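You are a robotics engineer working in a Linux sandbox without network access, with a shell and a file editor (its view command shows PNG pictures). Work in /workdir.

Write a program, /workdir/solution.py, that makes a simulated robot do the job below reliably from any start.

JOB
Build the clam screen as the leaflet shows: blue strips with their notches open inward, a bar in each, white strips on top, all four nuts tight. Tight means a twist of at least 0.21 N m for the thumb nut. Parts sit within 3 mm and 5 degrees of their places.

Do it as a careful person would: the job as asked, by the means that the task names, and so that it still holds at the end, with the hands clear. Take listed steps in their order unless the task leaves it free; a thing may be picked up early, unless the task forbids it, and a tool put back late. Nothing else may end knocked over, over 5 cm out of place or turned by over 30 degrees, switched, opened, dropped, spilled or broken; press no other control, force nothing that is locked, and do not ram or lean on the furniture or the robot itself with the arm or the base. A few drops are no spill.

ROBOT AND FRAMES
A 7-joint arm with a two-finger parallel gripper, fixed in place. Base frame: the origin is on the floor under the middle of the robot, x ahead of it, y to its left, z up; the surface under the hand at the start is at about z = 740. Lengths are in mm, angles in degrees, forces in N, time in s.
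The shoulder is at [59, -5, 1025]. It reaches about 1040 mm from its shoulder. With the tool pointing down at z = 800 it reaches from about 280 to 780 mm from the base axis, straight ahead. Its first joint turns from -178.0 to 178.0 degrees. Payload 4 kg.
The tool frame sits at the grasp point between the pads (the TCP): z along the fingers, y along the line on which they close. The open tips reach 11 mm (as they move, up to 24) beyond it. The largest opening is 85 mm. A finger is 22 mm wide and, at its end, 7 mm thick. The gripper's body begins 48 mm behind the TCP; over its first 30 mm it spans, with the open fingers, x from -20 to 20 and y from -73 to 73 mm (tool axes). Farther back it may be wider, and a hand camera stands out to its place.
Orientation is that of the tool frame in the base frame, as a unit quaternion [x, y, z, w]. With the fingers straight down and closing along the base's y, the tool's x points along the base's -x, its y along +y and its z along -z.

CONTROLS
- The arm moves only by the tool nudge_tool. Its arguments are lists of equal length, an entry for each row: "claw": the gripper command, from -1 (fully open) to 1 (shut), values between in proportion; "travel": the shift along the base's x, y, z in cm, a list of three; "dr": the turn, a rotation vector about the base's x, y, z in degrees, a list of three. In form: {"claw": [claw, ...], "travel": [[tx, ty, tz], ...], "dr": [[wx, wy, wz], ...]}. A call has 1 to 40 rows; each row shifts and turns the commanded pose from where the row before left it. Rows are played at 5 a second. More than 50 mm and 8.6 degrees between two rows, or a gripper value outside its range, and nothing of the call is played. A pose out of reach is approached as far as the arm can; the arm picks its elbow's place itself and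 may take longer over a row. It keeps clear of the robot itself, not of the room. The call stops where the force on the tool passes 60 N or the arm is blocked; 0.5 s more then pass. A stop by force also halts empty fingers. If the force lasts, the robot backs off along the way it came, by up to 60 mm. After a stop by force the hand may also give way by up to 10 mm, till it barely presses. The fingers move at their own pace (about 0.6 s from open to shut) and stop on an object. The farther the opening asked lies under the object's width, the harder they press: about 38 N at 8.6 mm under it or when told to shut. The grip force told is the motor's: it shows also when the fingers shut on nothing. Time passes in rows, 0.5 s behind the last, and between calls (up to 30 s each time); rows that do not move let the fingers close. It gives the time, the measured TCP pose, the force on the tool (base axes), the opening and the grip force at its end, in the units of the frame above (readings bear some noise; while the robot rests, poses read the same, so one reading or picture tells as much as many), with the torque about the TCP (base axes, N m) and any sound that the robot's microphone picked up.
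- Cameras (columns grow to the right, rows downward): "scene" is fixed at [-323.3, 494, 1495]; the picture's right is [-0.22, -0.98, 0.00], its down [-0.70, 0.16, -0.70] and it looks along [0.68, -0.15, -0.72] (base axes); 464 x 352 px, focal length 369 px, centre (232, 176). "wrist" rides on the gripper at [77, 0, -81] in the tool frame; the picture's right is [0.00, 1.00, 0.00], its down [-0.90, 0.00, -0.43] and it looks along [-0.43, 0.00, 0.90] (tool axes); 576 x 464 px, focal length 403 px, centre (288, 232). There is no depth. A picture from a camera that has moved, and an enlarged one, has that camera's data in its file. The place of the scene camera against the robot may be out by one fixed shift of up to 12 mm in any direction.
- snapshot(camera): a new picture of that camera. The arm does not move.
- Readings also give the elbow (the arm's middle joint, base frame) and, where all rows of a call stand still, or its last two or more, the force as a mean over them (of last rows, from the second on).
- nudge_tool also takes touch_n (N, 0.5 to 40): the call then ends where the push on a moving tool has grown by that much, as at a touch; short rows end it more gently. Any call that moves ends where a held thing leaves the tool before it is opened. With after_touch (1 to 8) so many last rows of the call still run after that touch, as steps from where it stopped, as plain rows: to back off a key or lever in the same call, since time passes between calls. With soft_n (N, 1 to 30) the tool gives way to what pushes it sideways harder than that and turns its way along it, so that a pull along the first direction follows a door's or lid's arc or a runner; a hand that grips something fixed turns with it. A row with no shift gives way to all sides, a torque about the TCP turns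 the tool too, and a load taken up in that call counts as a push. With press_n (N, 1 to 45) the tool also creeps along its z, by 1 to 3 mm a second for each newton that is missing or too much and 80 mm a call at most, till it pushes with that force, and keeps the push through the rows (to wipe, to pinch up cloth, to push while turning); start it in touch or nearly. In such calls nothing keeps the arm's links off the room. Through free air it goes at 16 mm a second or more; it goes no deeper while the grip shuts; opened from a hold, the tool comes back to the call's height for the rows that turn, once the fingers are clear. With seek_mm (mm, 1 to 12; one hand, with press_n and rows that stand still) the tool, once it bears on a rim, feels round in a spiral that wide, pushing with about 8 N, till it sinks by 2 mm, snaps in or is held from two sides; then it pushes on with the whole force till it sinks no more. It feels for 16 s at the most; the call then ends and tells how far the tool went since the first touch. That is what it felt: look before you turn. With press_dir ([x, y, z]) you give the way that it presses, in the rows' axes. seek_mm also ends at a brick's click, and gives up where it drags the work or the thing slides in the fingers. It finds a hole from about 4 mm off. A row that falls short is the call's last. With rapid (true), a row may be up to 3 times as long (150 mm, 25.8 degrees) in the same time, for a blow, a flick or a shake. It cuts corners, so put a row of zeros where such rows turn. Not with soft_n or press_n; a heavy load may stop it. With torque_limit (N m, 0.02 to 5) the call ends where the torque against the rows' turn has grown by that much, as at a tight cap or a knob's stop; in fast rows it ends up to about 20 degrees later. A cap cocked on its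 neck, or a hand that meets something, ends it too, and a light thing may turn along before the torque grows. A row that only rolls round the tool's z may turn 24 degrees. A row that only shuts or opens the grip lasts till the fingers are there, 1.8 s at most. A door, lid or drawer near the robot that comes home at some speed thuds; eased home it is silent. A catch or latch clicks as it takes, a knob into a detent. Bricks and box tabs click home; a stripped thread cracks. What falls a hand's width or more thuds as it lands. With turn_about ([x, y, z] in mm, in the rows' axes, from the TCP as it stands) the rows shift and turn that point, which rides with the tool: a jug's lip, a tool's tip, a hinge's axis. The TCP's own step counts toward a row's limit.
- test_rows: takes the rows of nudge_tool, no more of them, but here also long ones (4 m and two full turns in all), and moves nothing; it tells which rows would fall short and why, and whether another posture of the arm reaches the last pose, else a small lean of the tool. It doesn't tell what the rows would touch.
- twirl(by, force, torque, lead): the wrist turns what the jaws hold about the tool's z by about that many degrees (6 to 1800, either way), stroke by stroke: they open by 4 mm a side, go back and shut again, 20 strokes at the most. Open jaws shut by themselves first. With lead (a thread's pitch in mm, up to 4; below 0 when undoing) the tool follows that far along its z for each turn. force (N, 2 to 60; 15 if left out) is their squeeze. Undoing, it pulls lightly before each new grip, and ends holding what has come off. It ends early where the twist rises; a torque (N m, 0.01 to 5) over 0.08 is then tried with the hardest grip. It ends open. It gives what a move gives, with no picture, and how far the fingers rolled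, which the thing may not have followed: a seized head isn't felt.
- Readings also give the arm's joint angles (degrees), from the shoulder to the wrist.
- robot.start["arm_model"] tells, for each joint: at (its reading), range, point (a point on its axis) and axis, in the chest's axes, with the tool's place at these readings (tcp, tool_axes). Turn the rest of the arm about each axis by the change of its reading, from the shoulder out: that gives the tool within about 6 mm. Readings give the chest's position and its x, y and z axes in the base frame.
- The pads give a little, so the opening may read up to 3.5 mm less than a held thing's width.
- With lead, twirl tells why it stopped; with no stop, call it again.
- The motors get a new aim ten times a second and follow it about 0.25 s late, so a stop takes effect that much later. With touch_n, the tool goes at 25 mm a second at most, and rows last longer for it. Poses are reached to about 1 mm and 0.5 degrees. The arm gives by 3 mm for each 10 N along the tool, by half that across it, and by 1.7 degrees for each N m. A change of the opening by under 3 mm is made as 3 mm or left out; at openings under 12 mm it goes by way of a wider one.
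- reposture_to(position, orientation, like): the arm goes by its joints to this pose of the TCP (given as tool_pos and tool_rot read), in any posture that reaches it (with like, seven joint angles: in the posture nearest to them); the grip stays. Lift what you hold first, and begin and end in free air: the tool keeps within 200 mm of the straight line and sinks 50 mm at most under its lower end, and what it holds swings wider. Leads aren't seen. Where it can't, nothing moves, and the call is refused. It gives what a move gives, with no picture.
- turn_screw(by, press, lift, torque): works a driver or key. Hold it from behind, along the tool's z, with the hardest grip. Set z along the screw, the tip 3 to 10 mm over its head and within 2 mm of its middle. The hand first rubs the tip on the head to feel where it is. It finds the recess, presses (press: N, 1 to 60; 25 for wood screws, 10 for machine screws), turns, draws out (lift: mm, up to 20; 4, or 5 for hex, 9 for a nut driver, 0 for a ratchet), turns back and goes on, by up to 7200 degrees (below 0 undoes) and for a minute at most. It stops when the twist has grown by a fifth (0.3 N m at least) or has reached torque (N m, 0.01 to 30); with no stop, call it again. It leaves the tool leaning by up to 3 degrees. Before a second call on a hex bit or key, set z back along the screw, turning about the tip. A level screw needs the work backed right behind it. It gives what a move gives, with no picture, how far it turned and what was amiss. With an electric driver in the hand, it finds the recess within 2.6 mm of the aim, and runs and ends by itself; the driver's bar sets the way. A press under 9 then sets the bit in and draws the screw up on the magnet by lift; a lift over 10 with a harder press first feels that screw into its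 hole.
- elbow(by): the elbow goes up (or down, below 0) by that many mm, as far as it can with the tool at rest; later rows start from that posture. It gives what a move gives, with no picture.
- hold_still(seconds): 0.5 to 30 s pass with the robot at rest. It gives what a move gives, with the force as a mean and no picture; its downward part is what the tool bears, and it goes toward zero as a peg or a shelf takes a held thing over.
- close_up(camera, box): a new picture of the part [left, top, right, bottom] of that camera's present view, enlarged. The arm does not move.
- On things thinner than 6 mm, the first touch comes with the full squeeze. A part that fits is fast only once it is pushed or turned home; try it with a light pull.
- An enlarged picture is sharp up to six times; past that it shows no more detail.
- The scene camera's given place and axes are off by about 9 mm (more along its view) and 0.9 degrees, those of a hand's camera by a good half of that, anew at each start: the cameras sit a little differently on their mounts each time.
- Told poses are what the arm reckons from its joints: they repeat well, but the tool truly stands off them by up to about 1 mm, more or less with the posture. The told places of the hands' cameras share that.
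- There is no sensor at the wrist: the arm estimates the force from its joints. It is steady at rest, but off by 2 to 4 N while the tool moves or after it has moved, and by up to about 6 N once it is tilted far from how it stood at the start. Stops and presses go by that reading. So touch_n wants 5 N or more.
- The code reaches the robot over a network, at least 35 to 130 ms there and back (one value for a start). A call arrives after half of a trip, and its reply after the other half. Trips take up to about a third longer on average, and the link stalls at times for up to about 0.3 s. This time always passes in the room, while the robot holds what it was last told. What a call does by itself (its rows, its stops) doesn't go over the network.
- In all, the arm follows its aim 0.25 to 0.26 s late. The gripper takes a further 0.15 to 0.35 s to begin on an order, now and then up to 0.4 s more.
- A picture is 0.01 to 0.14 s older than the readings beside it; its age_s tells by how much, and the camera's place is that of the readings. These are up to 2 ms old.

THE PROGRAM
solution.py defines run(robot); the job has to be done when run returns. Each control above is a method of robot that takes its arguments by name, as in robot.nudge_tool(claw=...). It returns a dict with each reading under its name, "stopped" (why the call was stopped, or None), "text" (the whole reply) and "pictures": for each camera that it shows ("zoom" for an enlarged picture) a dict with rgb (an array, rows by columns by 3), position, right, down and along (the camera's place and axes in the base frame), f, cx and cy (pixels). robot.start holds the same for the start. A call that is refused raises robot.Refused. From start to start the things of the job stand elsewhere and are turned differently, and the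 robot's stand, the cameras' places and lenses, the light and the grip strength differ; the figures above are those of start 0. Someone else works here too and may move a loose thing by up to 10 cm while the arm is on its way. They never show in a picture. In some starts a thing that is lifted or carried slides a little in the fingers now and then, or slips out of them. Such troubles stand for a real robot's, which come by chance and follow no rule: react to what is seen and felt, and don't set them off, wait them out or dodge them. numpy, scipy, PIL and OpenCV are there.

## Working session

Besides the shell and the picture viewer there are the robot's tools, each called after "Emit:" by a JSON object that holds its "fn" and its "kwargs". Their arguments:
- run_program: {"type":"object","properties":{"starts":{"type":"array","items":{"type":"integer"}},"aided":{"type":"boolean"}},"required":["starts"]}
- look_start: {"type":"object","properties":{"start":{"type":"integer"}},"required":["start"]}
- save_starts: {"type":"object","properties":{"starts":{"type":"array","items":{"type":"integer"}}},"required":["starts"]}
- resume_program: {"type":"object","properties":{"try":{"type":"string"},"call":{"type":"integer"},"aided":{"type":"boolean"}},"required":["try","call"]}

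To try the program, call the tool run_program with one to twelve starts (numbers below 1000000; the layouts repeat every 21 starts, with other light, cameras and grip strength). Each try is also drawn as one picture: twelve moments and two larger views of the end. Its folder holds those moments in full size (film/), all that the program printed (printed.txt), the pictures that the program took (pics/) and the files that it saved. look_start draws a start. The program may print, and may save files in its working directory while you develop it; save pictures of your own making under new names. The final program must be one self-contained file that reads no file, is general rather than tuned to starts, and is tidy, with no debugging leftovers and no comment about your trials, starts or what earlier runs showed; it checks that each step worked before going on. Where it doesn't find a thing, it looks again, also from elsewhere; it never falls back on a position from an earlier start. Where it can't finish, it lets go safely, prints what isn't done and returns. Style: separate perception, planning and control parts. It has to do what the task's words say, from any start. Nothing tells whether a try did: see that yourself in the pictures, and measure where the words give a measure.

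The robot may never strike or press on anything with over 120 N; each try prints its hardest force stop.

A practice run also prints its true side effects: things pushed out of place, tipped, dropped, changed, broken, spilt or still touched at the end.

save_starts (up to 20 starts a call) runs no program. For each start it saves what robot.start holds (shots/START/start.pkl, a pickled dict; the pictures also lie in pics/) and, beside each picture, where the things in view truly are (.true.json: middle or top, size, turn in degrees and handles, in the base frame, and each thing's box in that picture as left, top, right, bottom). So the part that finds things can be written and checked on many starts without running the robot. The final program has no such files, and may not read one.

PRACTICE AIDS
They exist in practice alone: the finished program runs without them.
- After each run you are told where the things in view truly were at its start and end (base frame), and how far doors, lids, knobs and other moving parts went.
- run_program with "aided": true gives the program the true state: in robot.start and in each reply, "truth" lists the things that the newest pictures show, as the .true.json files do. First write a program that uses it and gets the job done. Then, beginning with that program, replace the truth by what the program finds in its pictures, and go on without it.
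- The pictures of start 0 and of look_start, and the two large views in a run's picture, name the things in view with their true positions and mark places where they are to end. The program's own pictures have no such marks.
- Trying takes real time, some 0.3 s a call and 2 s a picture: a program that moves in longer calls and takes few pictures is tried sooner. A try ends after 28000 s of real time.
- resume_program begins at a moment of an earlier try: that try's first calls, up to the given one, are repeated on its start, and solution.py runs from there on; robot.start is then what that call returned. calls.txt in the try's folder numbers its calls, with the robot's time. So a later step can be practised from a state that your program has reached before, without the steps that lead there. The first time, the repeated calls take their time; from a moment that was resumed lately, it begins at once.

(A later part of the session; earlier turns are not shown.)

```bash
cd /workdir && cat src/20_gauge.py
```

```text
def straight_edge(start, end, outward, count):
    """Model points of an edge, as rows of (place, outward normal, direction)."""
    along = np.subtract(end, start) / np.linalg.norm(np.subtract(end, start))
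    return np.array([(point, outward, along) for point in np.linspace(start, end, count)], float)


def hole_edge(middle, radius):
    spokes = unit(np.arange(0.0, 360.0, 15.0))
    return np.stack([middle + radius * spokes, -spokes, np.cross(UP, spokes)], 1)


FRAME_EDGES = np.concatenate(
    [straight_edge((-156, side * y, RAIL_TOP - 0.7), (156, side * y, RAIL_TOP - 0.7), (0, side * out, 0), 79)
     for side in (-1, 1) for y, out in ((RAIL_INNER, -1), (FRAME_HALF[1], 1))]
    + [straight_edge((side * x, -reach, PLATE_TOP - 0.5), (side * x, reach, PLATE_TOP - 0.5), (side * out, 0, 0), 40)
       for side in (-1, 1) for x, out, reach in ((PLATE_INNER, -1, 60), (FRAME_HALF[0], 1, 96))])


class Trace:
    """Where model edges really lie in a view: the steepest drop of a tone outward of each point."""

    def __init__(self, view, tone, pose, edges, reach, least=0.1):
        spots = view.project(pose(edges[:, 0]))
        along = view.project(pose(edges[:, 0] + edges[:, 2])) - spots
        across = np.c_[-along[:, 1], along[:, 0]] / (np.linalg.norm(along, axis=1)[:, None] + 1e-9)
        outward = view.project(pose(edges[:, 0] + edges[:, 1])) - spots
        across *= np.sign((outward * across).sum(1))[:, None]
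        steps = np.arange(-reach - 1.25, reach + 1.3, 0.25)
        profile, seen = view.read(tone, spots[:, None] + across[:, None] * steps[:, None])
        drop = (profile[:, :-8] - profile[:, 8:]) * (seen[:, :-8] & seen[:, 8:])
        rows, peak = np.arange(len(edges)), drop[:, 1:-1].argmax(1) + 1
        before, at, after = (drop[rows, peak + k] for k in (-1, 0, 1))
        offset = steps[4:-4][peak] + 0.125 * (before - after) / np.minimum(before - 2 * at + after, -1e-6)
        self.in_sight = seen[:, np.abs(steps) <= 2].all(1)
        self.found = self.in_sight & (at > least) & (at >= before) & (at >= after)
        self.view, self.points, self.across = view, edges[self.found, 0], across[self.found]
        self.pixels = (spots + across * offset[:, None])[self.found]

    def misses(self, pose, camera=None):
        return ((self.view.project(pose(self.points), camera) - self.pixels) * self.across).sum(1)

    def agreeing(self, pose, tolerance=1.2):
        """For each model point, whether an edge was found where this pose has it."""
        agree = self.found.copy()
        agree[self.found] = np.abs(self.misses(pose)) < tolerance
        return agree


def robust_fit(misses, spread, start, scale):
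    """The parameters that best explain pixel misses; spread is how far each is expected to stray."""
    spread, x = np.array(spread, float), np.array(start, float)
    for _ in range(3):
        miss = misses(x)
        slopes = np.array([(misses(x + step) - miss) / 1e-3 for step in np.diag(spread * 1e-3)]).T
        change = np.zeros(len(x))
        for _ in range(4):
            weighted = slopes.T / (scale ** 2 + (miss + slopes @ change) ** 2)
            change = -np.linalg.solve(weighted @ slopes + np.eye(len(x)), weighted @ miss + x / spread)
        x += change * spread
    return x


def fit_edges(view, tone, guess, edges, spread, reaches, least=0.1):
    """The pose near guess at which the edges fit the view, and the last trace."""
    x = np.zeros(6)
    for reach in reaches:
        trace = Trace(view, tone, guess @ Pose.step(x), edges, reach, least)
        x = robust_fit(lambda six: trace.misses(guess @ Pose.step(six)), spread, x, max(0.5, reach / 4))
    return guess @ Pose.step(x), trace


class Gauge:
    """Measures things whose place is roughly known, to a fraction of a millimetre."""

    FIXED = 1e-3

    def __init__(self, view):
        self.view = view

    def frame(self, guess, covers, doubt=1.5):
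        """The frame's pose from the edges that the covering parts leave in sight."""
        view = self.view.without(covers)
        reach = doubt * 3 * view.focal / (view.camera.p[2] - TABLE - RAIL_TOP)
        spread = (doubt, doubt, self.FIXED, self.FIXED, self.FIXED, doubt / 5)
        pose, trace = fit_edges(view, view.tones["steel"], guess, FRAME_EDGES, spread, (reach + 2, reach / 2 + 2, 2))
        agreeing, ends = trace.agreeing(pose), trace.in_sight & (FRAME_EDGES[:, 1, 0] != 0)
        if agreeing.sum() < max(10, 0.45 * trace.in_sight.sum()) or agreeing[ends].sum() < 0.4 * ends.sum() - 5:
            raise Trouble("the frame is not where it was")
        return Pose.level(*pose.p[:2], TABLE, pose.heading)

    def part(self, part, held):
        """The pose of a part that lies level, or that is held and may have slid or tipped."""
        measure = {"blue": self._strip, "white": self._strip, "bar": self._bar, "nut": self._nut}[part.kind]
        return measure(part, held)

    def _plan_view(self, image, pose, xs, ys, z):
        return self.view.read(image, self.view.project(pose(plan_grid(xs, ys, z))))

    def _hole(self, tone, pose, middle, radius, reach):
        """The pose shifted so that middle lies on the darkest round hole nearby, and its contrast."""
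        cell, rim = 0.25, radius + 2.5
        xs, ys = (np.arange(-r - rim, r + rim + 0.01, cell) for r in reach)
        values, seen = self._plan_view(tone, pose, middle[0] + xs, middle[1] + ys, middle[2])
        if not seen.any():
            return pose, 0.0
        around = np.arange(-rim, rim + 0.01, cell)
        distance = np.hypot(around[:, None], around) - radius
        inside, outside = (distance > -1.6) & (distance < 0), (distance > 0) & (distance < 1.6)
        kernel = (outside / outside.sum() - inside / inside.sum()).astype(np.float32)
        whole = cv2.filter2D(seen.astype(np.float32), -1, np.abs(kernel) / 2, borderType=cv2.BORDER_CONSTANT)
        contrast = cv2.filter2D(values, -1, kernel) * (whole > 0.97)
        i, j = np.unravel_index(contrast.argmax(), contrast.shape)
        return pose @ Pose((xs[i], ys[j], 0)), float(contrast[i, j])

    def _strip(self, part, held):
        length, width, height = SIZE[part.kind]
        tone, hole = self.view.tones[part.kind], np.array([STUD_X, 0, height])
        face, seen = self._plan_view(tone, part.pose, np.arange(100.0, 156), np.arange(-8.0, 9), height)
        top = np.percentile(face[seen], 75) if seen.any() else 0
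        if top < 0.15:
            raise Trouble(f"no {part.kind} strip where it should be")
        pose, contrast = self._hole(ramp(tone / top, 0.55, 0.95).astype(np.float32), part.pose, hole, STRIP_HOLE, (25, 6))
        if contrast < 0.3:
            raise Trouble(f"the {part.kind} strip's hole is not in sight")
        edges = np.concatenate([hole_edge(hole, STRIP_HOLE), self._strip_side(part, -1), self._strip_side(part, 1)])
        spread = (3, 3, 6, 0.3, 4, 2) if held else (3, 3, 0.5, self.FIXED, self.FIXED, 3)
        pose, trace = fit_edges(self.view, tone / top, pose, edges[edges[:, 0, 0] > 0], spread, (10, 5, 2, 2))
        if trace.agreeing(pose).sum() < max(30, 0.45 * trace.in_sight.sum()):
            raise Trouble(f"the {part.kind} strip's edges don't fit")
        return pose

    @staticmethod
    def _strip_side(part, side):
        """The level stretches of a strip's upper edge on one side."""
        length, width, height = SIZE[part.kind]
        end, y = length / 2 - 2, side * width / 2
        runs = [(-end, end, height)]
        if part.kind == "blue":
            runs = [(-end, -TEETH_END - 3, height), (TEETH_END + 3, end, height)]
            runs += ([(4 - TEETH_END, TEETH_END - 4, TOOTH_TOP)] if side == part.wall
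                     else [(x + 9, x + 22, TOOTH_TOP) for x in NOTCHES[:-1]])
        return np.concatenate([straight_edge((x0, y, z), (x1, y, z), (0, side, 0), int((x1 - x0) / 2)) for x0, x1, z in runs])

    def _bar_sides(self, pose, start):
        """The outline of a bar's bright middle as the camera sees it."""
        length, _, height = SIZE["bar"]
        _, y, z = pose.inverse(self.view.camera.p) - height / 2 * UP
        return np.concatenate([
            straight_edge((start, *(4.2 * out + (0, height / 2))), (length / 2 - 4, *(4.2 * out + (0, height / 2))), (0, *out), 40)
            for out in np.array([(z, -y), (-z, y)]) / np.hypot(y, z)])

    def strip_lift(self, part):
        """How far the higher end of a strip stands off this pose, in a slanted view; None if it isn't there."""
        far_side = -np.sign(part.pose.inverse(self.view.camera.p)[1])
        spread = (self.FIXED, 0.4, 8, self.FIXED, 4, 0.1)
        pose, trace = fit_edges(self.view, self.view.tones[part.kind], part.pose, self._strip_side(part, far_side),
                                spread, (16, 7, 4, 2))
        if trace.agreeing(pose, 1.5).sum() < max(20, 0.5 * trace.in_sight.sum()):
            return None
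        ends = lattice((-STUD_X, STUD_X), 0, 0)
        return float(np.abs(pose(ends) - part.pose(ends))[:, 2].max())

    def wall_beyond(self, bar):
        """How much blue wall shows beyond the worse end of a bar, from above; None if the bar isn't there.

        A bar that rests on a wall instead of in the notch hides it.
        """
        half, cell, tones = SIZE["bar"][0] / 2, 0.25, self.view.tones
        body, _ = self._plan_view(tones["grey"], bar.pose, np.arange(6 - half, half - 6), np.arange(-3, 3.1, 0.5), 5.0)
        if body.mean() < 0.5:
            return None
        widths, top = [], TOOTH_TOP + SEAT["blue"] - SEAT["bar"]
        for end in (-1, 1):
            blue, _ = self._plan_view(tones["blue"] / tones["light"], bar.pose, end * (half + np.arange(-5, 9, cell)),
                                      np.arange(-10, 10.1, 0.5), top)
            teeth = np.median(blue[:20, [0, 1, -2, -1]])
            widths.append((blue[:, 8:-8] > 0.5 * max(teeth, 0.2)).sum(0).min() * cell)
        return float(min(widths))

    def _bar(self, part, held):
        grey, (length, _, height) = self.view.tones["grey"], SIZE["bar"]
        shoulder, cell = length / 2 - 1, 0.5
        xs, ys = np.arange(shoulder - 50, shoulder + 30, cell), np.arange(-15, 15.1, cell)
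        values, seen = self._plan_view(grey, part.pose, xs, ys, height - 2)
        across = np.convolve(values[:60].mean(0), np.r_[-np.ones(8), np.ones(17), -np.ones(8)], "valid")
        middle = across.argmax() + 16
        beyond = np.convolve((values[:, middle - 4:middle + 5].mean(1) < 0.5) & seen[:, middle], np.ones(4), "valid") == 4
        if not beyond.any() or beyond.argmax() < 30:
            raise Trouble("no bar end where it should be")
        pose = part.pose @ Pose((xs[beyond.argmax()] - length / 2, ys[middle], 0))
        sides = [self._bar_sides(pose, -30)]
        ends = [straight_edge((shoulder, side * 2.8, 8.8), (shoulder, side * 3.4, 8.8), (1, 0, 0), 4) for side in (-1, 1)]
        spread = (3, 3, self.FIXED, self.FIXED, self.FIXED, 1 if held else 3)
        pose, trace = fit_edges(self.view, grey, pose, np.concatenate(ends + sides), spread, (7, 4, 3))
        agree = trace.agreeing(pose, 2.5)
        if agree[:8].sum() < 3 or agree.sum() < 0.4 * trace.in_sight.sum():
            raise Trouble("the bar's edges don't fit")
        return pose

    def _nut(self, part, held):
        light, hole = np.minimum(self.view.tones["light"], 0.8), np.array([0, 0, SIZE["nut"][2]])
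        face, seen = self._plan_view(light, part.pose, np.arange(-9.0, 10), np.arange(-9.0, 10), hole[2])
        tone = np.minimum(light / np.median(face), 1.15).astype(np.float32)
        pose, contrast = self._hole(tone, part.pose, hole, NUT_HOLE, (8, 3 if held else 8))
        if contrast < 0.12:
            raise Trouble("no nut where it should be")
        spread = (2, 2) + (self.FIXED,) * 4
        return fit_edges(self.view, tone, pose, hole_edge(hole, NUT_HOLE), spread, (3, 2), 0.05)[0]

    def notching(self, pose, y, z):
        """How clearly the notches show along a line of a blue strip: over 1 if they do, nan if it is out of sight."""
        xs = np.arange(4 - TEETH_END, TEETH_END - 4, 1.0)
        light, seen = self._plan_view(self.view.tones["light"], pose, xs, y + np.array([-0.5, 0, 0.5]), z)
        xs, light = xs[seen.all(1)], light.mean(1)[seen.all(1)]
        if len(xs) < 90:
            return np.nan
        waves = np.exp(2j * np.pi * np.outer((1, 2, 3), xs) / (NOTCHES[1] - NOTCHES[0]))
        return float(np.linalg.norm(waves @ (light / light.mean() - 1)) / len(xs) / 0.02)

    def wall_side(self, pose):
        """The side of a blue strip, +1 or -1 in its own y, on which the notches are closed; 0 if it is overturned."""
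        right, left = (self.notching(pose, side * 8.5, TOOTH_TOP) for side in (-1, 1))
        if np.isnan(left + right):
            raise Trouble("too little of the blue strip is in sight")
        return int(right > max(1, 1.5 * left)) - int(left > max(1, 1.5 * right))


ON_TABLE = 0.03  # weight of the guess that a fallen part lies on the table, against that of one line of sight


def triangulate(sightings):
    """A part's place in space from (view, level part) pairs, the first from above and the others from its sides."""
    view, first = sightings[0]
    local, length, half = first.pose.inverse, SIZE[first.kind][0], SIZE[first.kind][2] / 2
    eyes = local([view.camera.p for view, _ in sightings])
    normals = np.array([np.cross(*(local(part.axis) - eye)) for eye, (_, part) in zip(eyes, sightings)])
    normals = np.vstack([normals / np.linalg.norm(normals, axis=1)[:, None], ON_TABLE * UP])
    anchors = np.vstack([eyes, local((0, 0, TABLE + half))])
    near, far = (np.r_[x, np.linalg.lstsq(normals[:, 1:], (normals * (anchors - (x, 0, 0))).sum(1), rcond=None)[0]]
                 for x in (-length / 2, length / 2))
    middle, along = (near + far) / 2, (far - near) / np.linalg.norm(far - near)
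    rises = np.array([near[2], far[2]]) - half
    middle[0] = ((eyes[0, 0] - (near[0], far[0])) * rises).mean() / (eyes[0, 2] - half)
    turn = euler("ZY", bearing(along), -np.degrees(np.arcsin(along[2])))
    return first.at(first.pose @ Pose(middle, turn) @ Pose(-half * UP))


def notches_leftward(sightings, strip):
    """A blue strip, described so that the side on which the views show more of its notches is its +y."""
    half, votes = SIZE["blue"][2] / 2, []
    for view, _ in sightings[1:]:
        side = np.sign(strip.pose.inverse(view.camera.p)[1])
        votes.append(side * (Gauge(view).notching(strip.pose, side * half, half) - 1))
    return strip.turned(0 if np.nansum(votes) >= 0 else 180)


def disc_cover(eye, points, radius, low, high):
    """How far an upright disc hides each of these points from the eye, or lies behind it."""
    rays = points - eye
    enter, leave = (eye[:2] + rays[:, :2] * (z - eye[2]) / rays[:, 2:] for z in (low, high))
    way = leave - enter
    share = np.clip(-(enter * way).sum(1) / (way * way).sum(1), 0, 1)
    return ramp(np.linalg.norm(enter + share[:, None] * way, axis=1), radius + 0.6, radius - 0.6)


def meeting_point(sightings):
    """Where the lines of sight to a part's middle come closest to each other."""
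    eyes = np.array([view.camera.p for view, _ in sightings])
    rays = np.array([part.axis.mean(0) for _, part in sightings]) - eyes
    across = [np.eye(3) - np.outer(ray, ray) / (ray @ ray) for ray in rays] + [ON_TABLE ** 2 * np.outer(UP, UP)]
    return np.linalg.solve(sum(across), sum(block @ anchor for block, anchor in zip(across, [*eyes, TABLE * UP])))


def nut_lie(sightings):
    """A nut's true pose: of the ways it can rest, the one whose dark wheel and brass hub fit the views best."""
    half = SIZE["nut"][2] / 2
    start = np.maximum(meeting_point(sightings), (-np.inf, -np.inf, TABLE + half))
    steps = np.arange(-24.0, 24.1, 1.2)
    points = start + lattice(steps, steps, 0)
    samples = []
    for view, _ in sightings:
        colours, seen = Chart(view).colours(points)
        light = view.read(view.tones["light"], view.project(points[seen]))[0]
        green, dark, brass = (colours[seen, CLASSES.index(name)] for name in ("green", "dark", "brass"))
        dark = np.maximum(ramp(dark, 0.5, 0.95), ramp(light, 0.42, 0.32) * (1 - brass))
        weight = np.maximum(green + dark + brass, 0.25).clip(max=1)  # other colours may lie in front of the nut
        samples.append((view.camera.p, points[seen], dark, brass, weight))

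    def misfit(middle, turn):
        local, total = (Pose(middle, turn) @ Pose(-half * UP)).inverse, 0.0
        for camera, places, dark, brass, weight in samples:
            eye = local(camera)
            hub, wheel = (disc_cover(eye, local(places), *disc) for disc in (HUB, WHEEL))
            hub, wheel = (hub * (1 - wheel), wheel) if eye[2] > HUB[2] else (hub, wheel * (1 - hub))
            total += weight @ ((wheel - dark) ** 2 + 6 * (hub - brass) ** 2)
        return total

    tipped = np.degrees(np.arctan2(HUB[2], WHEEL[0] - HUB[0]))
    turns = [np.eye(3), euler("y", 180)] + [euler("ZY", heading, tilt)
                                            for heading in range(0, 360, 15) for tilt in (tipped, 90)]
    bounds = start[:, None] + [(-12, 12), (-12, 12), (max(-20, TABLE + half - 2 - start[2]), 15)]
    search = {"method": "Nelder-Mead", "bounds": bounds,
              "options": {"initial_simplex": start + 3 * np.eye(4, 3), "xatol": 0.3, "fatol": 2.0}}
    fit, turn = min(((minimize(misfit, start, (turn,), **search), turn) for turn in turns),
                    key=lambda item: item[0].fun)
    return Part("nut", Pose(fit.x, turn) @ Pose(-half * UP))


def locate(sightings):
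    """The fallen part that these sightings show; None if there are none, or if they put it below the table."""
    if not sightings:
        return None
    if sightings[0][1].kind == "nut":
        return nut_lie(sightings)
    part = triangulate(sightings)
    if part.axis[:, 2].min() < TABLE - 8:
        return None
    return notches_leftward(sightings, part) if part.kind == "blue" else part


class Eye:
    """The wrist camera; learns how it really sits on the hand."""

    def __init__(self, robot, arm):
        self.robot, self.arm = robot, arm
        self.offset = np.zeros(3)
        self.table_colour = np.array([115, 175, 125], np.float32)
        self.nominal = self.mount = arm.pose.inverse @ told_pose(robot.start["pictures"]["wrist"])

    def look(self):
        picture = self.robot.snapshot(camera="wrist")["pictures"]["wrist"]
        return View(picture, self, self.arm.pose, self.arm.width)

    def tie_to_arm(self, views):
        """Splits the gap between told camera places and arm readings into mount and fixed offset."""
        rows = np.vstack([np.c_[v.reading.R, np.eye(3)] for v in views] + [np.eye(6)[3:] * [[0.1], [0.1], [1.0]]])
        gaps = np.concatenate([v.told.p - v.reading.p for v in views] + [np.zeros(3)])
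        place, self.offset = np.linalg.lstsq(rows, gaps, rcond=None)[0].reshape(2, 3)
        turn = Rotation.from_matrix([v.reading.R.T @ v.told.R for v in views]).mean().as_matrix()
        self.nominal, self.mount = Pose(place, turn), Pose(place, turn) @ self.nominal.inverse @ self.mount

    def calibrate(self, views, frame, reaches):
        """Fits the camera's mount and the bare frame's pose to these views; returns the latter."""
        x = np.r_[(self.nominal.inverse @ self.mount).p,
                  Rotation.from_matrix(self.nominal.R.T @ self.mount.R).as_rotvec(degrees=True), 0, 0, 0]

        def unpack(values):
            return self.nominal @ Pose.step(values[:6]), frame @ Pose.level(*values[6:8], 0, values[8])

        def misses(values):
            mount, pose = unpack(values)
            return np.concatenate([trace.misses(pose, tool @ mount) for trace, tool in zip(traces, tools)])

        tools, pose = [view.tool for view in views], frame
        for reach in reaches:
            pixels = [max(2.0, reach * view.focal / (view.camera.p[2] - TABLE)) for view in views]
            traces = [Trace(view, view.tones["steel"], pose, FRAME_EDGES[::2], r) for view, r in zip(views, pixels)]
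            x = robust_fit(misses, (8, 8, 8, 0.5, 0.5, 0.5, 20, 20, 5), x, max(0.5, max(pixels) / 4))
            self.mount, pose = unpack(x)
        if any(trace.agreeing(pose).sum() < 0.5 * trace.in_sight.sum() for trace in traces):
            raise Trouble("the frame looks different from view to view")
        return pose


CELL = 10
SURROUNDINGS = plan_grid(np.arange(-500, 1400, CELL), np.arange(-1000, 1400, CELL), TABLE)


class Scene:
    """What is known of the things on the table; fitted parts are kept in the frame's axes."""

    def __init__(self):
        self.frame = self.leaflet = self.table = self.bare = None
        self.loose, self.fitted = [], []

    @property
    def covers(self):
        return [part.within(self.frame) for part in self.fitted]

    def of_kind(self, kind):
        return [part for part in self.loose if part.kind == kind]

    def forget(self, part):
        self.loose = [other for other in self.loose if other is not part]

    def inset(self, points):
        """How far inside the table's edge these points lie."""
        return -(np.asarray(points)[..., :2] @ self.table[:, :2].T + self.table[:, 2]).max(-1)

    def note_fixtures(self, views):
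        """Finds the frame, the leaflet and the table's edge; returns whether all were seen."""
        found = [[item for view in views for item in Chart(view).find(kind)] for kind in ("frame", "leaflet")]
        if all(found):
            self.frame, self.leaflet = (max(items, key=lambda item: item[0])[1] for items in found)
            self._note_table(views)
        return all(found)

    def _note_table(self, views):
        """Takes the largest green area for the bare table, and its hull for the table's edge."""
        green = np.zeros(SURROUNDINGS.shape[:2], np.uint8)
        for view in views:
            classes, seen = Chart(view).colours(SURROUNDINGS)
            green |= cv2.erode((seen & (classes[..., 0] > 0.9)).astype(np.uint8), np.ones((2, 2), np.uint8))
        _, labels = cv2.connectedComponents(green)
        self.bare = labels == np.bincount(labels.ravel())[1:].argmax() + 1
        self.table = ConvexHull(SURROUNDINGS[self.bare, :2]).equations

    def note_covered_table(self):
        """Counts the table under the frame, the strips and the nuts as bare, since these may be gone later."""
        for box in [frame_area(self.frame)] + [part.box for part in self.loose if part.kind != "bar"]:
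            self.bare |= box.distances(SURROUNDINGS) < 25

    def parts_in(self, view, kind):
        """The parts of this kind that are seen to lie flat on the table or in the rack."""
        chart = Chart(view.without(self.covers), self.inset)
        parts = [Part(kind, pose, 0, score) for score, pose in chart.find(kind)]
        for part in parts:
            if kind == "bar" and chart.share("grey", part.pose(lattice((-RACK_RAIL, RACK_RAIL), (-11, 11), 10))) > 0.6:
                part.pose = part.pose.moved(RACK_LIFT * UP)
        return [part for part in parts if self._plausible(part) and not self._is_rail(part)]

    def note_parts(self, view):
        """Renews the loose parts from a view; returns those that it shows whole."""
        view, whole = view.without(self.covers), []
        self.loose = [part for part in self.loose if not view.shows(part.outline(4))]
        for part in (part for kind in SIZE for part in self.parts_in(view, kind)):
            twins = [other for other in self.of_kind(part.kind) if same_place(part.kind, other.pose, part.pose)]
            shown = view.shows(part.outline(4))
            if shown or all(part.score > twin.score for twin in twins):
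                self.loose = [other for other in self.loose if other not in twins] + [part]
                whole += [part] * shown
        return whole

    def stranger_in(self, view, kind, near=None, within=None):
        """A part of this kind that is none of the known ones, as it would lie if level; None if there is none."""
        known = [part for part in self.loose + self.covers if part.kind == kind]
        chart = Chart(view.without(known + bare_steel(self.frame) * (kind == "bar")), self.inset, FALLEN)
        parts = [Part(kind, pose, 0, score) for lift in (0, 18, 36) for score, pose in chart.find(kind, near, within, lift)]
        parts = [part for part in parts if self._plausible(part) and not self._is_rack(part)]
        return max(parts, key=lambda part: part.score, default=None)

    def lying_flat(self, views, part):
        """The loose part that this one is, if it is seen to lie flat on the table; the first view is from above."""
        slack = {"white": 9, "nut": 7}.get(part.kind, 4)
        for other in (other for view in views for other in self.parts_in(view, part.kind)):
            if span(other.pose.p, part.pose.p) < 12 and part.pose.tilt < 4 and (part.axis - other.axis)[:, 2].mean() < slack:
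                other.wall = Gauge(views[0]).wall_side(other.pose) if other.kind == "blue" else 0
                return other
        return None

    def _is_rail(self, part):
        """Whether a find is one of the frame's rails, which shine like a white strip in bright light."""
        x, y, _ = np.abs(self.frame.inverse(part.pose.p))
        return part.kind == "white" and x < 60 and abs(y - STUD_Y) < 20

    def _is_rack(self, part):
        """Whether a find is one of the rails that the loose bars lie on."""
        ends = [bar.pose.inverse(part.axis)[:, 0] for bar in self.of_kind("bar") if bar.pose.p[2] > TABLE + 1]
        return part.kind == "bar" and any(np.abs(xs - side * RACK_RAIL).max() < 20 for xs in ends for side in (-1, 1))

    def _plausible(self, part):
        """Whether a find lies on the table and not behind the leaflet; at the very edge it has to be a clear one."""
        x, y, _ = self.leaflet.inverse(part.pose.p)
        insets = self.inset((part.pose.p + part.axis) / 2)
        on_table = insets.mean() > 0 if part.score > 0.86 else insets.mean() > 15 and insets.min() > 0
        return on_table and (x < 0 or abs(y) > LEAFLET_HALF + 0.2 * x)
```

```bash
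cd /workdir && cat src/30_plan.py
```

```text
# ------------------------------------------------------------------ planning

TRANSIT = TABLE + 105.0
HOVER = 26.0
OPENINGS = {"blue": (40, 34, 30), "white": (40, 34, 30), "bar": (24, 20), "nut": (44, 38)}
MARKS = {"blue": (STUD_X, 15.2), "white": (STUD_X, 10.0), "bar": (91.5, 10.0)}
PITCHES = (0, -7, 7, -14, 14, -20, 20)
ROLLS = {"blue": (0, -7, 7), "white": (0, -7, 7), "bar": (0, -8, 8, -15, 15), "nut": (0,)}
SWING = (-30, -20, -10, 0, 15, 25, 35, 45, 55)
TIPPING, TIPPING_OPENING = 66.0, 44.0
ROOM = {"blue": 24.0, "white": 24.0, "bar": 40.0, "nut": 24.0}
ROOM_SLACK = 10.0
TIP_HEIGHT = {"blue": 2.7, "white": 2.5, "bar": -0.7, "nut": 5.5}

SURVEY = ([(azimuth, 560, 1290, 0, 34, 0) for azimuth in (96, 68, 40, 12, -16, -44)]
          + [(azimuth, 455, 1200, 0, 8, 0) for azimuth in (-40, -6, 28, 62, 96)])


def seats():
    """All places to fill, in the frame's axes and in the leaflet's order."""
    rails = [Part(kind, Pose((0, side * STUD_Y, SEAT[kind])), side * (kind == "blue"))
             for kind in ("blue", "white") for side in (1, -1)]
    bars = [Part("bar", Pose.level(x, 0, SEAT["bar"], 90)) for x in NOTCHES]
    nuts = [Part("nut", Pose((x * STUD_X, y * STUD_Y, STUD_TOP - NUT_ENTRY)))
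            for x, y in ((1, 1), (-1, -1), (-1, 1), (1, -1))]
    return rails[:2] + bars + rails[2:] + nuts


def beside(seat):
    """Where a held part waits so that one picture shows both it and the frame, in the frame's axes."""
    inward = -np.sign(seat.pose.p[1]) * np.array([0.0, 1.0, 0.0])
    shift = {"bar": (25, 0), "nut": (-40, 0)}.get(seat.kind, (25, 45))
    return seat.pose.moved(shift[0] * seat.pose.R[:, 0] + shift[1] * inward).at_height(STUD_TOP + 12)


def finger_points(opening):
    inner, tip = opening / 2, fingertip(opening)
    levels = ((tip, 0), (tip, 7), (tip / 2, 10), (0, 0), (-8, 14), (-16, 23), (-25, 32), (-36, 36))
    return np.vstack([lattice((-11, 0, 11), (-inner - y, inner + y), z) for z, y in levels])


HAND_BODY = np.vstack([
    lattice((-20, 20), np.linspace(-73, 73, 7), (-48, -78)),
    lattice((55, 80, 102), (-25, 0, 25), (-68, -112)),
    *[50 * unit(np.arange(0.0, 360.0, 30.0)) - depth * UP for depth in (100, 160, 220, 300)]])


def frame_boxes(frame):
    boxes = end_plates(frame)
    for half in (frame, frame @ Pose.level(heading=180)):
        boxes.append(Box(half, (-FRAME_HALF[0], RAIL_INNER, 0), (*FRAME_HALF, RAIL_TOP)))
        boxes += [Box(half @ Pose((x, STUD_Y, 0)), (-4, -4, 0), (4, 4, STUD_TOP)) for x in (-STUD_X, STUD_X)]
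    return boxes


def leaflet_boxes(leaflet):
    board = leaflet @ Pose(R=euler("y", np.degrees(np.arctan2(LEAFLET_DEPTH, LEAFLET_TOP))))
    return [Box(board, (0, -LEAFLET_HALF, 0), (80, LEAFLET_HALF, np.hypot(LEAFLET_DEPTH, LEAFLET_TOP))),
            Box(leaflet, (0, -LEAFLET_HALF, 0), (LEAFLET_DEPTH + 20, LEAFLET_HALF, 12))]


def swept(frame, goal, margin=0.0):
    """The areas that the frame covers on its way to goal."""
    return [frame_area(frame.toward(goal, share), margin) for share in np.linspace(0, 1, 5)]


def cheapest_first(options):
    """The possible ones of some (cost, ...) options, in order."""
    return sorted((option for option in options if option[0] < np.inf), key=lambda option: option[0])


ROBOT_BASE = Box(Pose(), (-200, -80, 0), (125, 240, 1100))


@dataclass
class Grasp:
    """How to take a part and where it then goes; sight, pick and hold are the tool in the part's axes."""
    part: Part
    sight: Pose
    pick: Pose
    hold: Pose
    opening: float
    seat: Part


class Reach:
    """What the arm can do, from its link lengths, with the elbow up."""

    def __init__(self, start):
        model = start["arm_model"]
        points = np.array(model["point"] + [model["tcp"]]) + start["chest position"]
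        self.shoulder = np.r_[points[0, :2], points[1, 2]]
        self.upper, self.fore, self.hand = np.linalg.norm(points[[3, 5, 7]] - points[[1, 3, 5]], axis=1)
        self.shortfalls = []

    def azimuth(self, point):
        return bearing(point - self.shoulder)

    def joints(self, tool):
        """The joint angles for a pose, or None if the wrist is too far or too near."""
        wrist = tool((0, 0, -self.hand)) - self.shoulder
        distance, radial = np.linalg.norm(wrist), unit(bearing(wrist))
        if not 280 < distance < self.upper + self.fore - 12:
            return None
        rise = np.arcsin(wrist[2] / distance) + np.arccos(
            (self.upper ** 2 + distance ** 2 - self.fore ** 2) / (2 * self.upper * distance))
        upper, sideways = np.cos(rise) * radial + np.sin(rise) * UP, np.cross(UP, radial)
        forearm = (wrist - self.upper * upper) / self.fore
        x, y, z = tool.R.T
        return np.degrees([np.arctan2(radial[1], radial[0]), np.pi / 2 - rise, 0, np.arccos(upper @ forearm),
                           np.arctan2(z @ sideways, z @ np.cross(sideways, forearm)), np.arccos(z @ forearm),
                           np.arctan2(y @ forearm, x @ forearm)])

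    def excess(self, joints):
        """By how many degrees a posture goes beyond what the arm follows reliably."""
        if joints is None:
            return 60.0
        lean, swing, bend = joints[1], abs(joints[4]), joints[5]
        return max(0.0, (10 - lean) / 4, swing - 65, 12 - bend, bend - 108)

    def effort(self, tool):
        """How awkward a pose is: 0 when easy, more where the arm has fallen short, infinite when out of reach."""
        joints = self.joints(tool)
        if self.excess(joints) > 0:
            return np.inf
        elbow, swing, bend, twist = np.abs(joints[3:])
        strain = (ramp(elbow, 36, 21) + ramp(elbow, 130, 140) + ramp(swing, 30, 65) + ramp(bend, 30, 12)
                  + ramp(twist, 135, 180) + ramp(twist, 110, 150) * ramp(bend, 80, 100))
        failures = sum(np.linalg.norm(tool.p - other.p) < 90 and np.linalg.norm(tool.turn_to(other)) < 25
                       for other in self.shortfalls)
        return float(2 * strain + twist / 200 + 5 * failures)

    def effort_over(self, tool):
        """The effort of a pose or of the one at carrying height over it, whichever is more."""
        return max(self.effort(tool), self.effort(tool.at_height(TRANSIT)))

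    def stance(self, tool, twist_near=0.0):
        """(azimuth, radius, height, twist, pitch, roll) of a pose."""
        azimuth = self.azimuth(tool.p)
        heading, pitch, roll = hand_angles(tool)
        twist = twist_near + wrap(heading - azimuth - twist_near)
        return np.array([azimuth, span(tool.p, self.shoulder), tool.p[2], twist, pitch, roll])

    def pose(self, stance):
        azimuth, radius, height, twist, pitch, roll = stance
        return hand_pose(self.shoulder + radius * unit(azimuth), azimuth + twist, pitch, roll).at_height(height)


class Planner:
    """Chooses viewpoints, grasps, routes and resting places that are in reach and clear."""

    def __init__(self, scene, eye, reach):
        self.scene, self.eye, self.reach = scene, eye, reach
        self.failed_picks = []

    def obstacles(self, but=None):
        scene, boxes = self.scene, [ROBOT_BASE]
        if scene.leaflet:
            boxes += leaflet_boxes(scene.leaflet)
        if scene.frame:
            boxes += frame_boxes(scene.frame) + [part.box for part in scene.covers]
        return boxes + [part.box for part in scene.loose if part is not but]

    def clearance(self, tools, opening, held=None, but=None, boxes=None):
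        own = np.vstack([HAND_BODY, finger_points(opening)] + ([held.outline(count=21)] if held else []))
        points = np.vstack([tool(own) for tool in tools])
        return min(box.distance(points) for box in boxes or self.obstacles(but))

    # routes

    def routes(self, start, wrist_angle, goal, opening, held):
        """Ways from start to goal, up to carrying height, round the robot and down; the clear ones or the best."""
        a = self.reach.stance(start, wrist_angle)
        b = self.reach.stance(goal, a[3])
        if abs(b[3]) > 185:
            b = self.reach.stance(goal)
        first, last = (np.r_[s[:2], max(s[2], TRANSIT), s[3:]] for s in (a, b))
        wanted = min(12.0, self.clearance([self.reach.pose(s) for s in (first, last)], opening, held) - 1)
        rated = []
        for via in self._detours(first, last, held):
            poses = self._through([first, *via, last])
            merit = min(wanted, self.clearance(poses, opening, held))
            merit -= 5 * max(self.reach.excess(self.reach.joints(pose)) for pose in poses[1:] or poses)
            rated.append((merit, self._through([a, first, *via, last, b])[1:] or [goal]))
            if merit >= wanted:
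                yield rated[-1][1]
        rated.sort(key=lambda item: -item[0])
        yield from (route for merit, route in rated if rated[0][0] - 3 < merit < wanted)

    @staticmethod
    def _detours(first, last, held):
        yield []
        for height, radius in ((0, 520), (0, 450), (0, 380), (0, 600), (TABLE + 200, 480), (TABLE + 330, 520)):
            out, back = (np.r_[s[0], radius, max(s[2], height), s[3], s[4:] * bool(held)] for s in (first, last))
            yield [out, back]
            yield [out, np.r_[out[:3], back[3:]], back]
            yield [out, np.r_[back[:3], out[3:]], back]
            yield [np.r_[out[:3], back[3:]]]

    def _through(self, stances):
        poses = [self.reach.pose(stances[0])]
        for a, b in zip(stances, stances[1:]):
            azimuth, radius, height, twist, pitch, roll = b - a
            length = np.linalg.norm((np.radians(azimuth) * max(a[1], b[1]), radius, height))
            count = int(np.ceil(max(length / 42, np.hypot(azimuth + twist, np.hypot(pitch, roll)) / 7.5) - 1e-3))
            poses += [self.reach.pose(a + (b - a) * k / count) for k in range(1, count + 1)]
        return poses

    # viewpoints

    def viewpoint(self, points, distance, heading, slants=(), held=None):
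        """A pose that shows these points, or else their middle part, with little turning from heading.

        It looks down from above, or aslant along one of the level directions in slants.
        """
        middle = (points.min(0) + points.max(0)) / 2
        for share in (1.0, 0.85, 0.7, 0.5):
            options = self._viewpoints(middle, share * (points - middle), distance, heading, slants)
            for _, tool in cheapest_first(options):
                if self.clearance([tool], FULL_OPENING, held) > 20:
                    return tool
        raise Trouble("there is no place to look from")

    def _viewpoints(self, middle, offsets, distance, heading, slants):
        asides = (0, -0.4, 0.4) if slants else (0,)
        for turn, pitch, aside in itertools.product(range(-180, 180, 20), range(-25, 46, 10), asides):
            hand = hand_pose((0, 0, 0), heading + turn, pitch)
            camera = hand @ self.eye.mount
            ray = camera.R @ (aside, -0.19, 1) / np.linalg.norm((aside, 0.19, 1))
            slant = min((4 * abs(ray @ way - 0.42) for way in slants), default=np.hypot(*ray[:2]))
            for farther in (1.0, 1.2, 1.45):
                tool = hand.moved(middle - farther * distance * ray - camera.p)
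                local = (tool @ self.eye.mount).inverse(middle + offsets)
                right, down = (local[:, :2] / local[:, 2:]).T
                if np.abs(right).max() < 0.62 and -0.52 < down.min() and down.max() < 0.15:
                    yield self.reach.effort(tool) + 3 * slant + 2 * farther + abs(turn) / 250, tool
                    break

    def calibration_poses(self):
        """Poses that show the frame's nearest corners from close by, with the hand turned different ways."""
        corners = self.scene.frame(lattice((-STUD_X + 20, STUD_X - 20), (-STUD_Y + 15, STUD_Y - 15), RAIL_TOP))
        corner = min(corners, key=lambda point: abs(span(point, self.reach.shoulder) - 470))
        poses = []
        for twist, distance, pitch in ((0, 220, 15), (-100, 190, 10), (-100, 135, 0), (100, 135, 0), (100, 190, 10)):
            hand = hand_pose((0, 0, 0), self.reach.azimuth(corner) + twist, pitch)
            camera = hand @ self.eye.mount
            tool = hand.moved(corner - distance * camera.R @ (0, -0.15, 0.99) - camera.p)
            tool = tool.at_height(max(tool.p[2], TRANSIT))
            if self.reach.effort(tool) < np.inf and self.clearance([tool], FULL_OPENING) > 15:
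                poses.append(tool)
        return poses

    def upright(self, point, heading):
        """The easier of the two upright tool poses at this point that lie along heading."""
        return min((hand_pose(point, heading + turn) for turn in (0, 180)), key=self.reach.effort)

    # grasps

    def can_take(self, part, seat):
        """Whether a part can be taken for this seat as it lies, and hasn't been missed there twice."""
        with contextlib.suppress(Trouble):
            return not part.overturned and self.misses_on(part) < 2 and bool(self.grasp([part], seat))
        return False

    def easiest(self, parts, seat):
        try:
            return self.grasp(parts, seat)[0]
        except Trouble:
            return min(parts, key=lambda part: abs(span(part.pose.p, self.reach.shoulder) - 500))

    def tool_on(self, part, pitch, roll, opening):
        """The tool in a part's axes: the tips low on it, and its hole or end in the camera's sight."""
        hand = hand_pose((0, 0, 0), 0, pitch, roll)
        tip = hand((0, 0, fingertip(SIZE[part.kind][1])))
        lowest = hand(finger_points(opening))[:, 2].min()
        floor = 1.5 - (RACK_LIFT if part.pose.p[2] > TABLE + 1 and part.kind == "bar" else 0)
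        z = max(TIP_HEIGHT[part.kind] - tip[2] - (part.kind == "nut") * 0.15 * abs(pitch), floor - lowest)
        pad = hand((0, 0, (z - SIZE[part.kind][2] * 0.6) / -hand.R[2, 2]))
        if part.kind == "nut":
            return hand.moved((-pad[0], -pad[1], z))
        farthest = 26.0 if part.kind == "bar" else 95.0
        x = min(self.sighting(part, hand.at_height(z)).p[0], farthest - pad[0])
        return hand.moved((x, -pad[1], z))

    def sighting(self, part, tool):
        """The tool shifted along a part until the part's hole or end is well inside the picture."""
        if part.kind not in MARKS:
            return tool
        mark_x, mark_z = MARKS[part.kind]
        camera = tool @ self.eye.mount
        ray = camera.R @ (0, -0.42, 1)
        return tool.moved((mark_x - camera.p[0] - ray[0] * (camera.p[2] - mark_z) / -ray[2], 0, 0))

    def grasp(self, parts, seat=None):
        """The easiest way to take one of these parts such that it can then go to this seat."""
        kind, options = parts[0].kind, []
        turns = range(0, 360, 30) if kind == "nut" else (0, 180)
        for pitch in PITCHES:
            hold = self.tool_on(parts[0], pitch, 0, OPENINGS[kind][0])
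            ways = [(self._seat_effort(way, hold), way) for way in map(seat.turned, turns)] if seat else [(0, None)]
            for part, turn, roll in itertools.product(parts, turns, ROLLS[kind]):
                turned = part.turned(turn)
                cost, way = min((item for item in ways if not (seat and turned.wall) or item[1].wall == turned.wall),
                                key=lambda item: item[0])
                if cost < np.inf:
                    tool = turned.pose @ self.tool_on(part, pitch, roll, OPENINGS[kind][0])
                    cost += (abs(pitch) / 7) ** 1.5 / 2 + abs(roll) / (10 if kind == "bar" else 2.5)
                    cost += self.reach.effort_over(tool) + 4 * (1 - part.score) + self._doubt(tool)
                    options.append((cost, part, turned, pitch, roll, way))
        for margin in (3.0, 1.0):
            for _, part, turned, pitch, roll, way in cheapest_first(options)[:120]:
                for opening in OPENINGS[kind]:
                    pick = self.tool_on(part, pitch, roll, opening)
                    sight = self.sighting(part, pick.moved(HOVER * UP))
                    tools = [turned.pose @ tool for tool in (pick, pick.moved(8 * UP), pick.moved(HOVER * UP), sight)]
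                    if self.clearance(tools, opening, but=part) > margin:
                        return part, Grasp(turned, sight, pick, self.tool_on(part, pitch, 0, opening), opening, way)
        raise Trouble(f"found no way to take the {kind}")

    def rough_grasp(self, part):
        """The tool pose and opening for taking a strip or bar that lies anyhow."""
        kind, options = part.kind, []
        for pitch, roll, opening in itertools.product(PITCHES + (-32, 32), ROLLS[kind], OPENINGS[kind]):
            hold = self.tool_on(part, pitch, roll, opening)
            for turn, shift in itertools.product((0, 180), np.linspace(-0.42, 0.42, 13) * SIZE[kind][0]):
                tool = part.turned(turn).pose @ hold.moved((shift - hold.p[0], 0, 0))
                options.append((abs(pitch) / 10 + abs(roll) / 5 + (shift / 60) ** 2, tool, opening))
        return self._roomiest(options)

    def righting_grasp(self, nut):
        """The tool pose and opening for taking a fallen nut, and the pitch to swing to before letting it go.

        The swing leaves the nut to drop upright, or from upside down onto its rim. Where there is no room
        for that, the nut is only carried off as it lies.
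        """
        tilt, middle, options = nut.pose.tilt, nut.pose((0, 0, np.mean(WHEEL[1:]))), []
        floor = max(TABLE, nut.pose(nut_outline())[:, 2].min() - 5)
        for turn, first in itertools.product(range(0, 360, 15), SWING):
            heading = bearing(nut.pose.R[:, 2]) + turn
            hand = hand_pose((0, 0, 0), heading, first)
            tool = hand.moved(middle - hand((0, 0, fingertip(2 * WHEEL[0]) - 9)))
            tool = tool.moved(max(0, floor + 1.5 - tool(finger_points(2 * WHEEL[0]))[:, 2].min()) * UP)
            skew = 8 * abs(hand.R[:, 1] @ nut.pose.R[:, 2])
            for last in SWING:
                left = (hand_pose((0, 0, 0), heading, last) @ hand.inverse @ nut.pose).tilt
                gains = left < 25 or left < tilt - 72
                if gains or last == first:
                    cost = skew + (left / 10 if gains else 10 + tilt / 20) + (abs(first) + abs(last)) / 40
                    options += [(cost, tool, opening, last) for opening in (44, 38, 33)]
        return self._roomiest(options)

    def tipping_pose(self, held):
        """The tool's pose that leans the held strip on its -y edge, across the rails and a blue strip fitted there.

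        Only so high off the table can the hand lean far enough for the strip to sink over when it is let go.
        """
        rise, options = TOOTH_TOP * len(self.scene.fitted), []
        rails = self.scene.frame @ Pose((0, 0, RAIL_TOP + rise / 2), euler("x", bearing((2 * STUD_Y, rise))))
        leaning = Pose(R=euler("x", TIPPING)) @ Pose((0, SIZE[held.kind][1] / 2, 0)) @ held.pose.inverse
        for x, y, side, skew in itertools.product((0, -31, 31, -62, 62), (0, -25, 25), (90, 270), (0, -15, 15, -30, 30)):
            tool = rails @ Pose.level(x, y, 0, side + skew) @ leaning
            options.append((self.reach.effort_over(tool) + abs(skew) / 10 + np.hypot(x, y) / 50, tool))
        for _, tool in cheapest_first(options):
            if min(self.clearance([tool], TIPPING_OPENING), self.clearance([tool.moved(12 * UP)], 0, held)) > 6:
                return tool
        raise Trouble("there is no room to turn the blue strip over")

    def _roomiest(self, options):
        """The best of (cost, tool, opening, ...) once effort and lack of room count too; without its cost."""
        rated = [(cost + self.reach.effort_over(tool) + self._doubt(tool) - opening / 10, tool, opening, *rest)
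                 for cost, tool, opening, *rest in options]
        best, least = None, np.inf
        for cost, tool, opening, *rest in cheapest_first(rated):
            if cost >= least:
                break
            cost += 2 * max(0, 4 - self.clearance([tool.moved(rise * UP) for rise in (0, 8, HOVER)], opening))
            if cost < least:
                best, least = (tool, opening, *rest), cost
        if best is None:
            raise Trouble("can't reach the fallen part")
        return best

    def misses_on(self, part):
        """How many picks have failed where this part lies."""
        return sum(part.box.distance(np.r_[failed.p[:2], part.axis[:, 2].mean()]) < 12 for failed in self.failed_picks)

    def _doubt(self, tool):
        """Extra cost of a pick for each that failed at the same place, more so if it was turned the same."""
        return sum(1 + (np.linalg.norm(tool.turn_to(failed)) < 5)
                   for failed in self.failed_picks if span(tool.p, failed.p) < 18)

    def _seat_effort(self, seat, hold):
        frame = self.scene.frame
        tools = [frame @ seat.pose @ hold, frame @ beside(seat) @ hold]
        if self.clearance(tools, OPENINGS[seat.kind][0], boxes=leaflet_boxes(self.scene.leaflet)) < 8:
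            return np.inf
        return max(self.reach.effort_over(tools[0]), self.reach.effort(tools[1]))

    # moving the frame, and things out of its way

    def workable(self, frame, spare=0.0):
        """Whether the upright hand can turn right round over each stud."""
        for stud in frame(lattice((-STUD_X, STUD_X), (-STUD_Y, STUD_Y), SEAT["nut"] + 28)):
            outward = unit(self.reach.azimuth(stud))
            for shift in (spare * outward + 30 * UP, -spare * outward):
                if np.isinf(self.reach.effort(hand_pose(stud + shift, bearing(outward)))):
                    return False
            sweep = stud + 106 * unit(np.arange(0.0, 360.0, 10.0)) + 68 * UP
            if leaflet_boxes(self.scene.leaflet)[0].distance(sweep) < 8 + spare:
                return False
        return True

    def frame_move(self):
        """The workable place that the frame can be drawn to most easily, with only nuts in the way."""
        frame, best, least = self.scene.frame, None, np.inf
        steps = lattice(np.arange(-200, 201, 8), np.arange(-200, 201, 8), np.arange(-27, 28, 3))
        lengths = np.linalg.norm(steps * (1, 1, 2.5), axis=1)
        for k in np.argsort(lengths):
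            if lengths[k] > least:
                break
            goal = Pose.level(*(frame.p[:2] + steps[k, :2]), TABLE, frame.heading + steps[k, 2])
            corners = goal(lattice(*[(-half, half) for half in FRAME_HALF], 0))
            if self.scene.inset(corners).min() > 5 and self.workable(goal, 8.0):
                cost = lengths[k] + sum(4 * lack if lack <= ROOM_SLACK else 40 if part.kind == "nut" else np.inf
                                        for part, lack in self._crowding(goal))
                if cost < least:
                    best, least = goal, cost
        if best is None:
            raise Trouble("found no place for the frame within reach")
        return best

    def _crowding(self, goal):
        """Each loose part, with how much of the room beside it the frame would take on its way to goal."""
        areas = swept(self.scene.frame, goal)
        for part in self.scene.loose:
            gaps = [area.distance(part.outline()) for area in areas]
            yield part, max(0.0, min(gaps[0], ROOM[part.kind]) - min(gaps))

    def in_the_way(self, goal):
        return [part for part, lack in self._crowding(goal) if lack > ROOM_SLACK]

    def frame_hold(self, goal):
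        """How to draw the frame toward goal: the tool in the frame's axes, the width gripped, the place reached.

        A bare frame is led by a rail. One with parts on it is towed by an end plate, and trails behind that.
        """
        frame, options = self.scene.frame, []
        if self.scene.fitted:
            width = FRAME_HALF[0] - PLATE_INNER
            for end in lattice((-PLATE_INNER - width / 2, PLATE_INNER + width / 2), 0, 0):
                place = Pose.level(*goal(end), bearing(end[0] * (goal(end) - frame(-0.6 * end)))) @ Pose(-end)
                options += [(span(place(-end), goal(-end)) / 5 + abs(pitch) / 10, hand_pose(end + 40 * UP, heading, pitch), place)
                            for heading, pitch in itertools.product((90, 270), PITCHES)]
        else:
            width = FRAME_HALF[1] - RAIL_INNER
            options = [(abs(x) / 40, hand_pose((x, y, 30), heading), goal)
                       for x, y, heading in itertools.product((0, -40, 40, -80, 80), (-STUD_Y, STUD_Y), (0, 180))]
        rated = [(cost + max(self.reach.effort((at @ hold).at_height(TRANSIT)) for at in (frame, place)), hold, place)
                 for cost, hold, place in options if self.clearance([frame @ hold], width + 16) > 3]
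        cost, hold, place = min(rated, key=lambda option: option[0], default=(np.inf, None, None))
        if np.isinf(cost):
            raise Trouble("can't reach the frame")
        return hold, width, place

    def free_spot(self, held, frame):
        """A place on bare table for the held part, off the frame's way to this place; None if there is none."""
        best, least = None, np.inf
        for cost, x, y, heading in self._vacancies(held, frame):
            if cost >= least:
                break
            place = Pose.level(x, y, TABLE, heading)
            tool = place @ held.pose.inverse
            cost += 1.5 * (self.reach.effort(tool.at_height(TRANSIT)) + self.reach.effort(tool))
            if cost < least and self.clearance([tool], OPENINGS[held.kind][0]) > 8:
                best, least = place, cost
        return best

    def _vacancies(self, held, frame):
        """Rows of (cost, x, y, heading) where a part could lie; the roomy ones near the frame first."""
        scene, around = self.scene, np.arange(-17, 18) * CELL
        room = np.min([box.distances(SURROUNDINGS) for box in self.obstacles() + swept(scene.frame, frame, 6.0)], 0)
        inset = scene.inset(SURROUNDINGS)
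        merit = np.where(scene.bare & (room > 6) & (inset > 2), np.minimum(room, 38) + np.minimum(inset, 28), 0)
        radius, way = (np.linalg.norm((SURROUNDINGS - point)[..., :2], axis=-1) for point in (self.reach.shoulder, frame.p))
        rows = []
        for heading in range(0, 360, 15):
            footprint = held.at(Pose.level(heading=heading)).box.distances(plan_grid(around, around, 0)) < 9
            worst = cv2.erode(merit, footprint.astype(np.uint8))
            free = (worst > 0) & (330 < radius) & (radius < 770)
            rows.append(np.c_[(way / 300 - worst / 8)[free], SURROUNDINGS[free, :2], np.full(free.sum(), heading)])
        rows = np.vstack(rows)
        return rows[rows[:, 0].argsort()]
```

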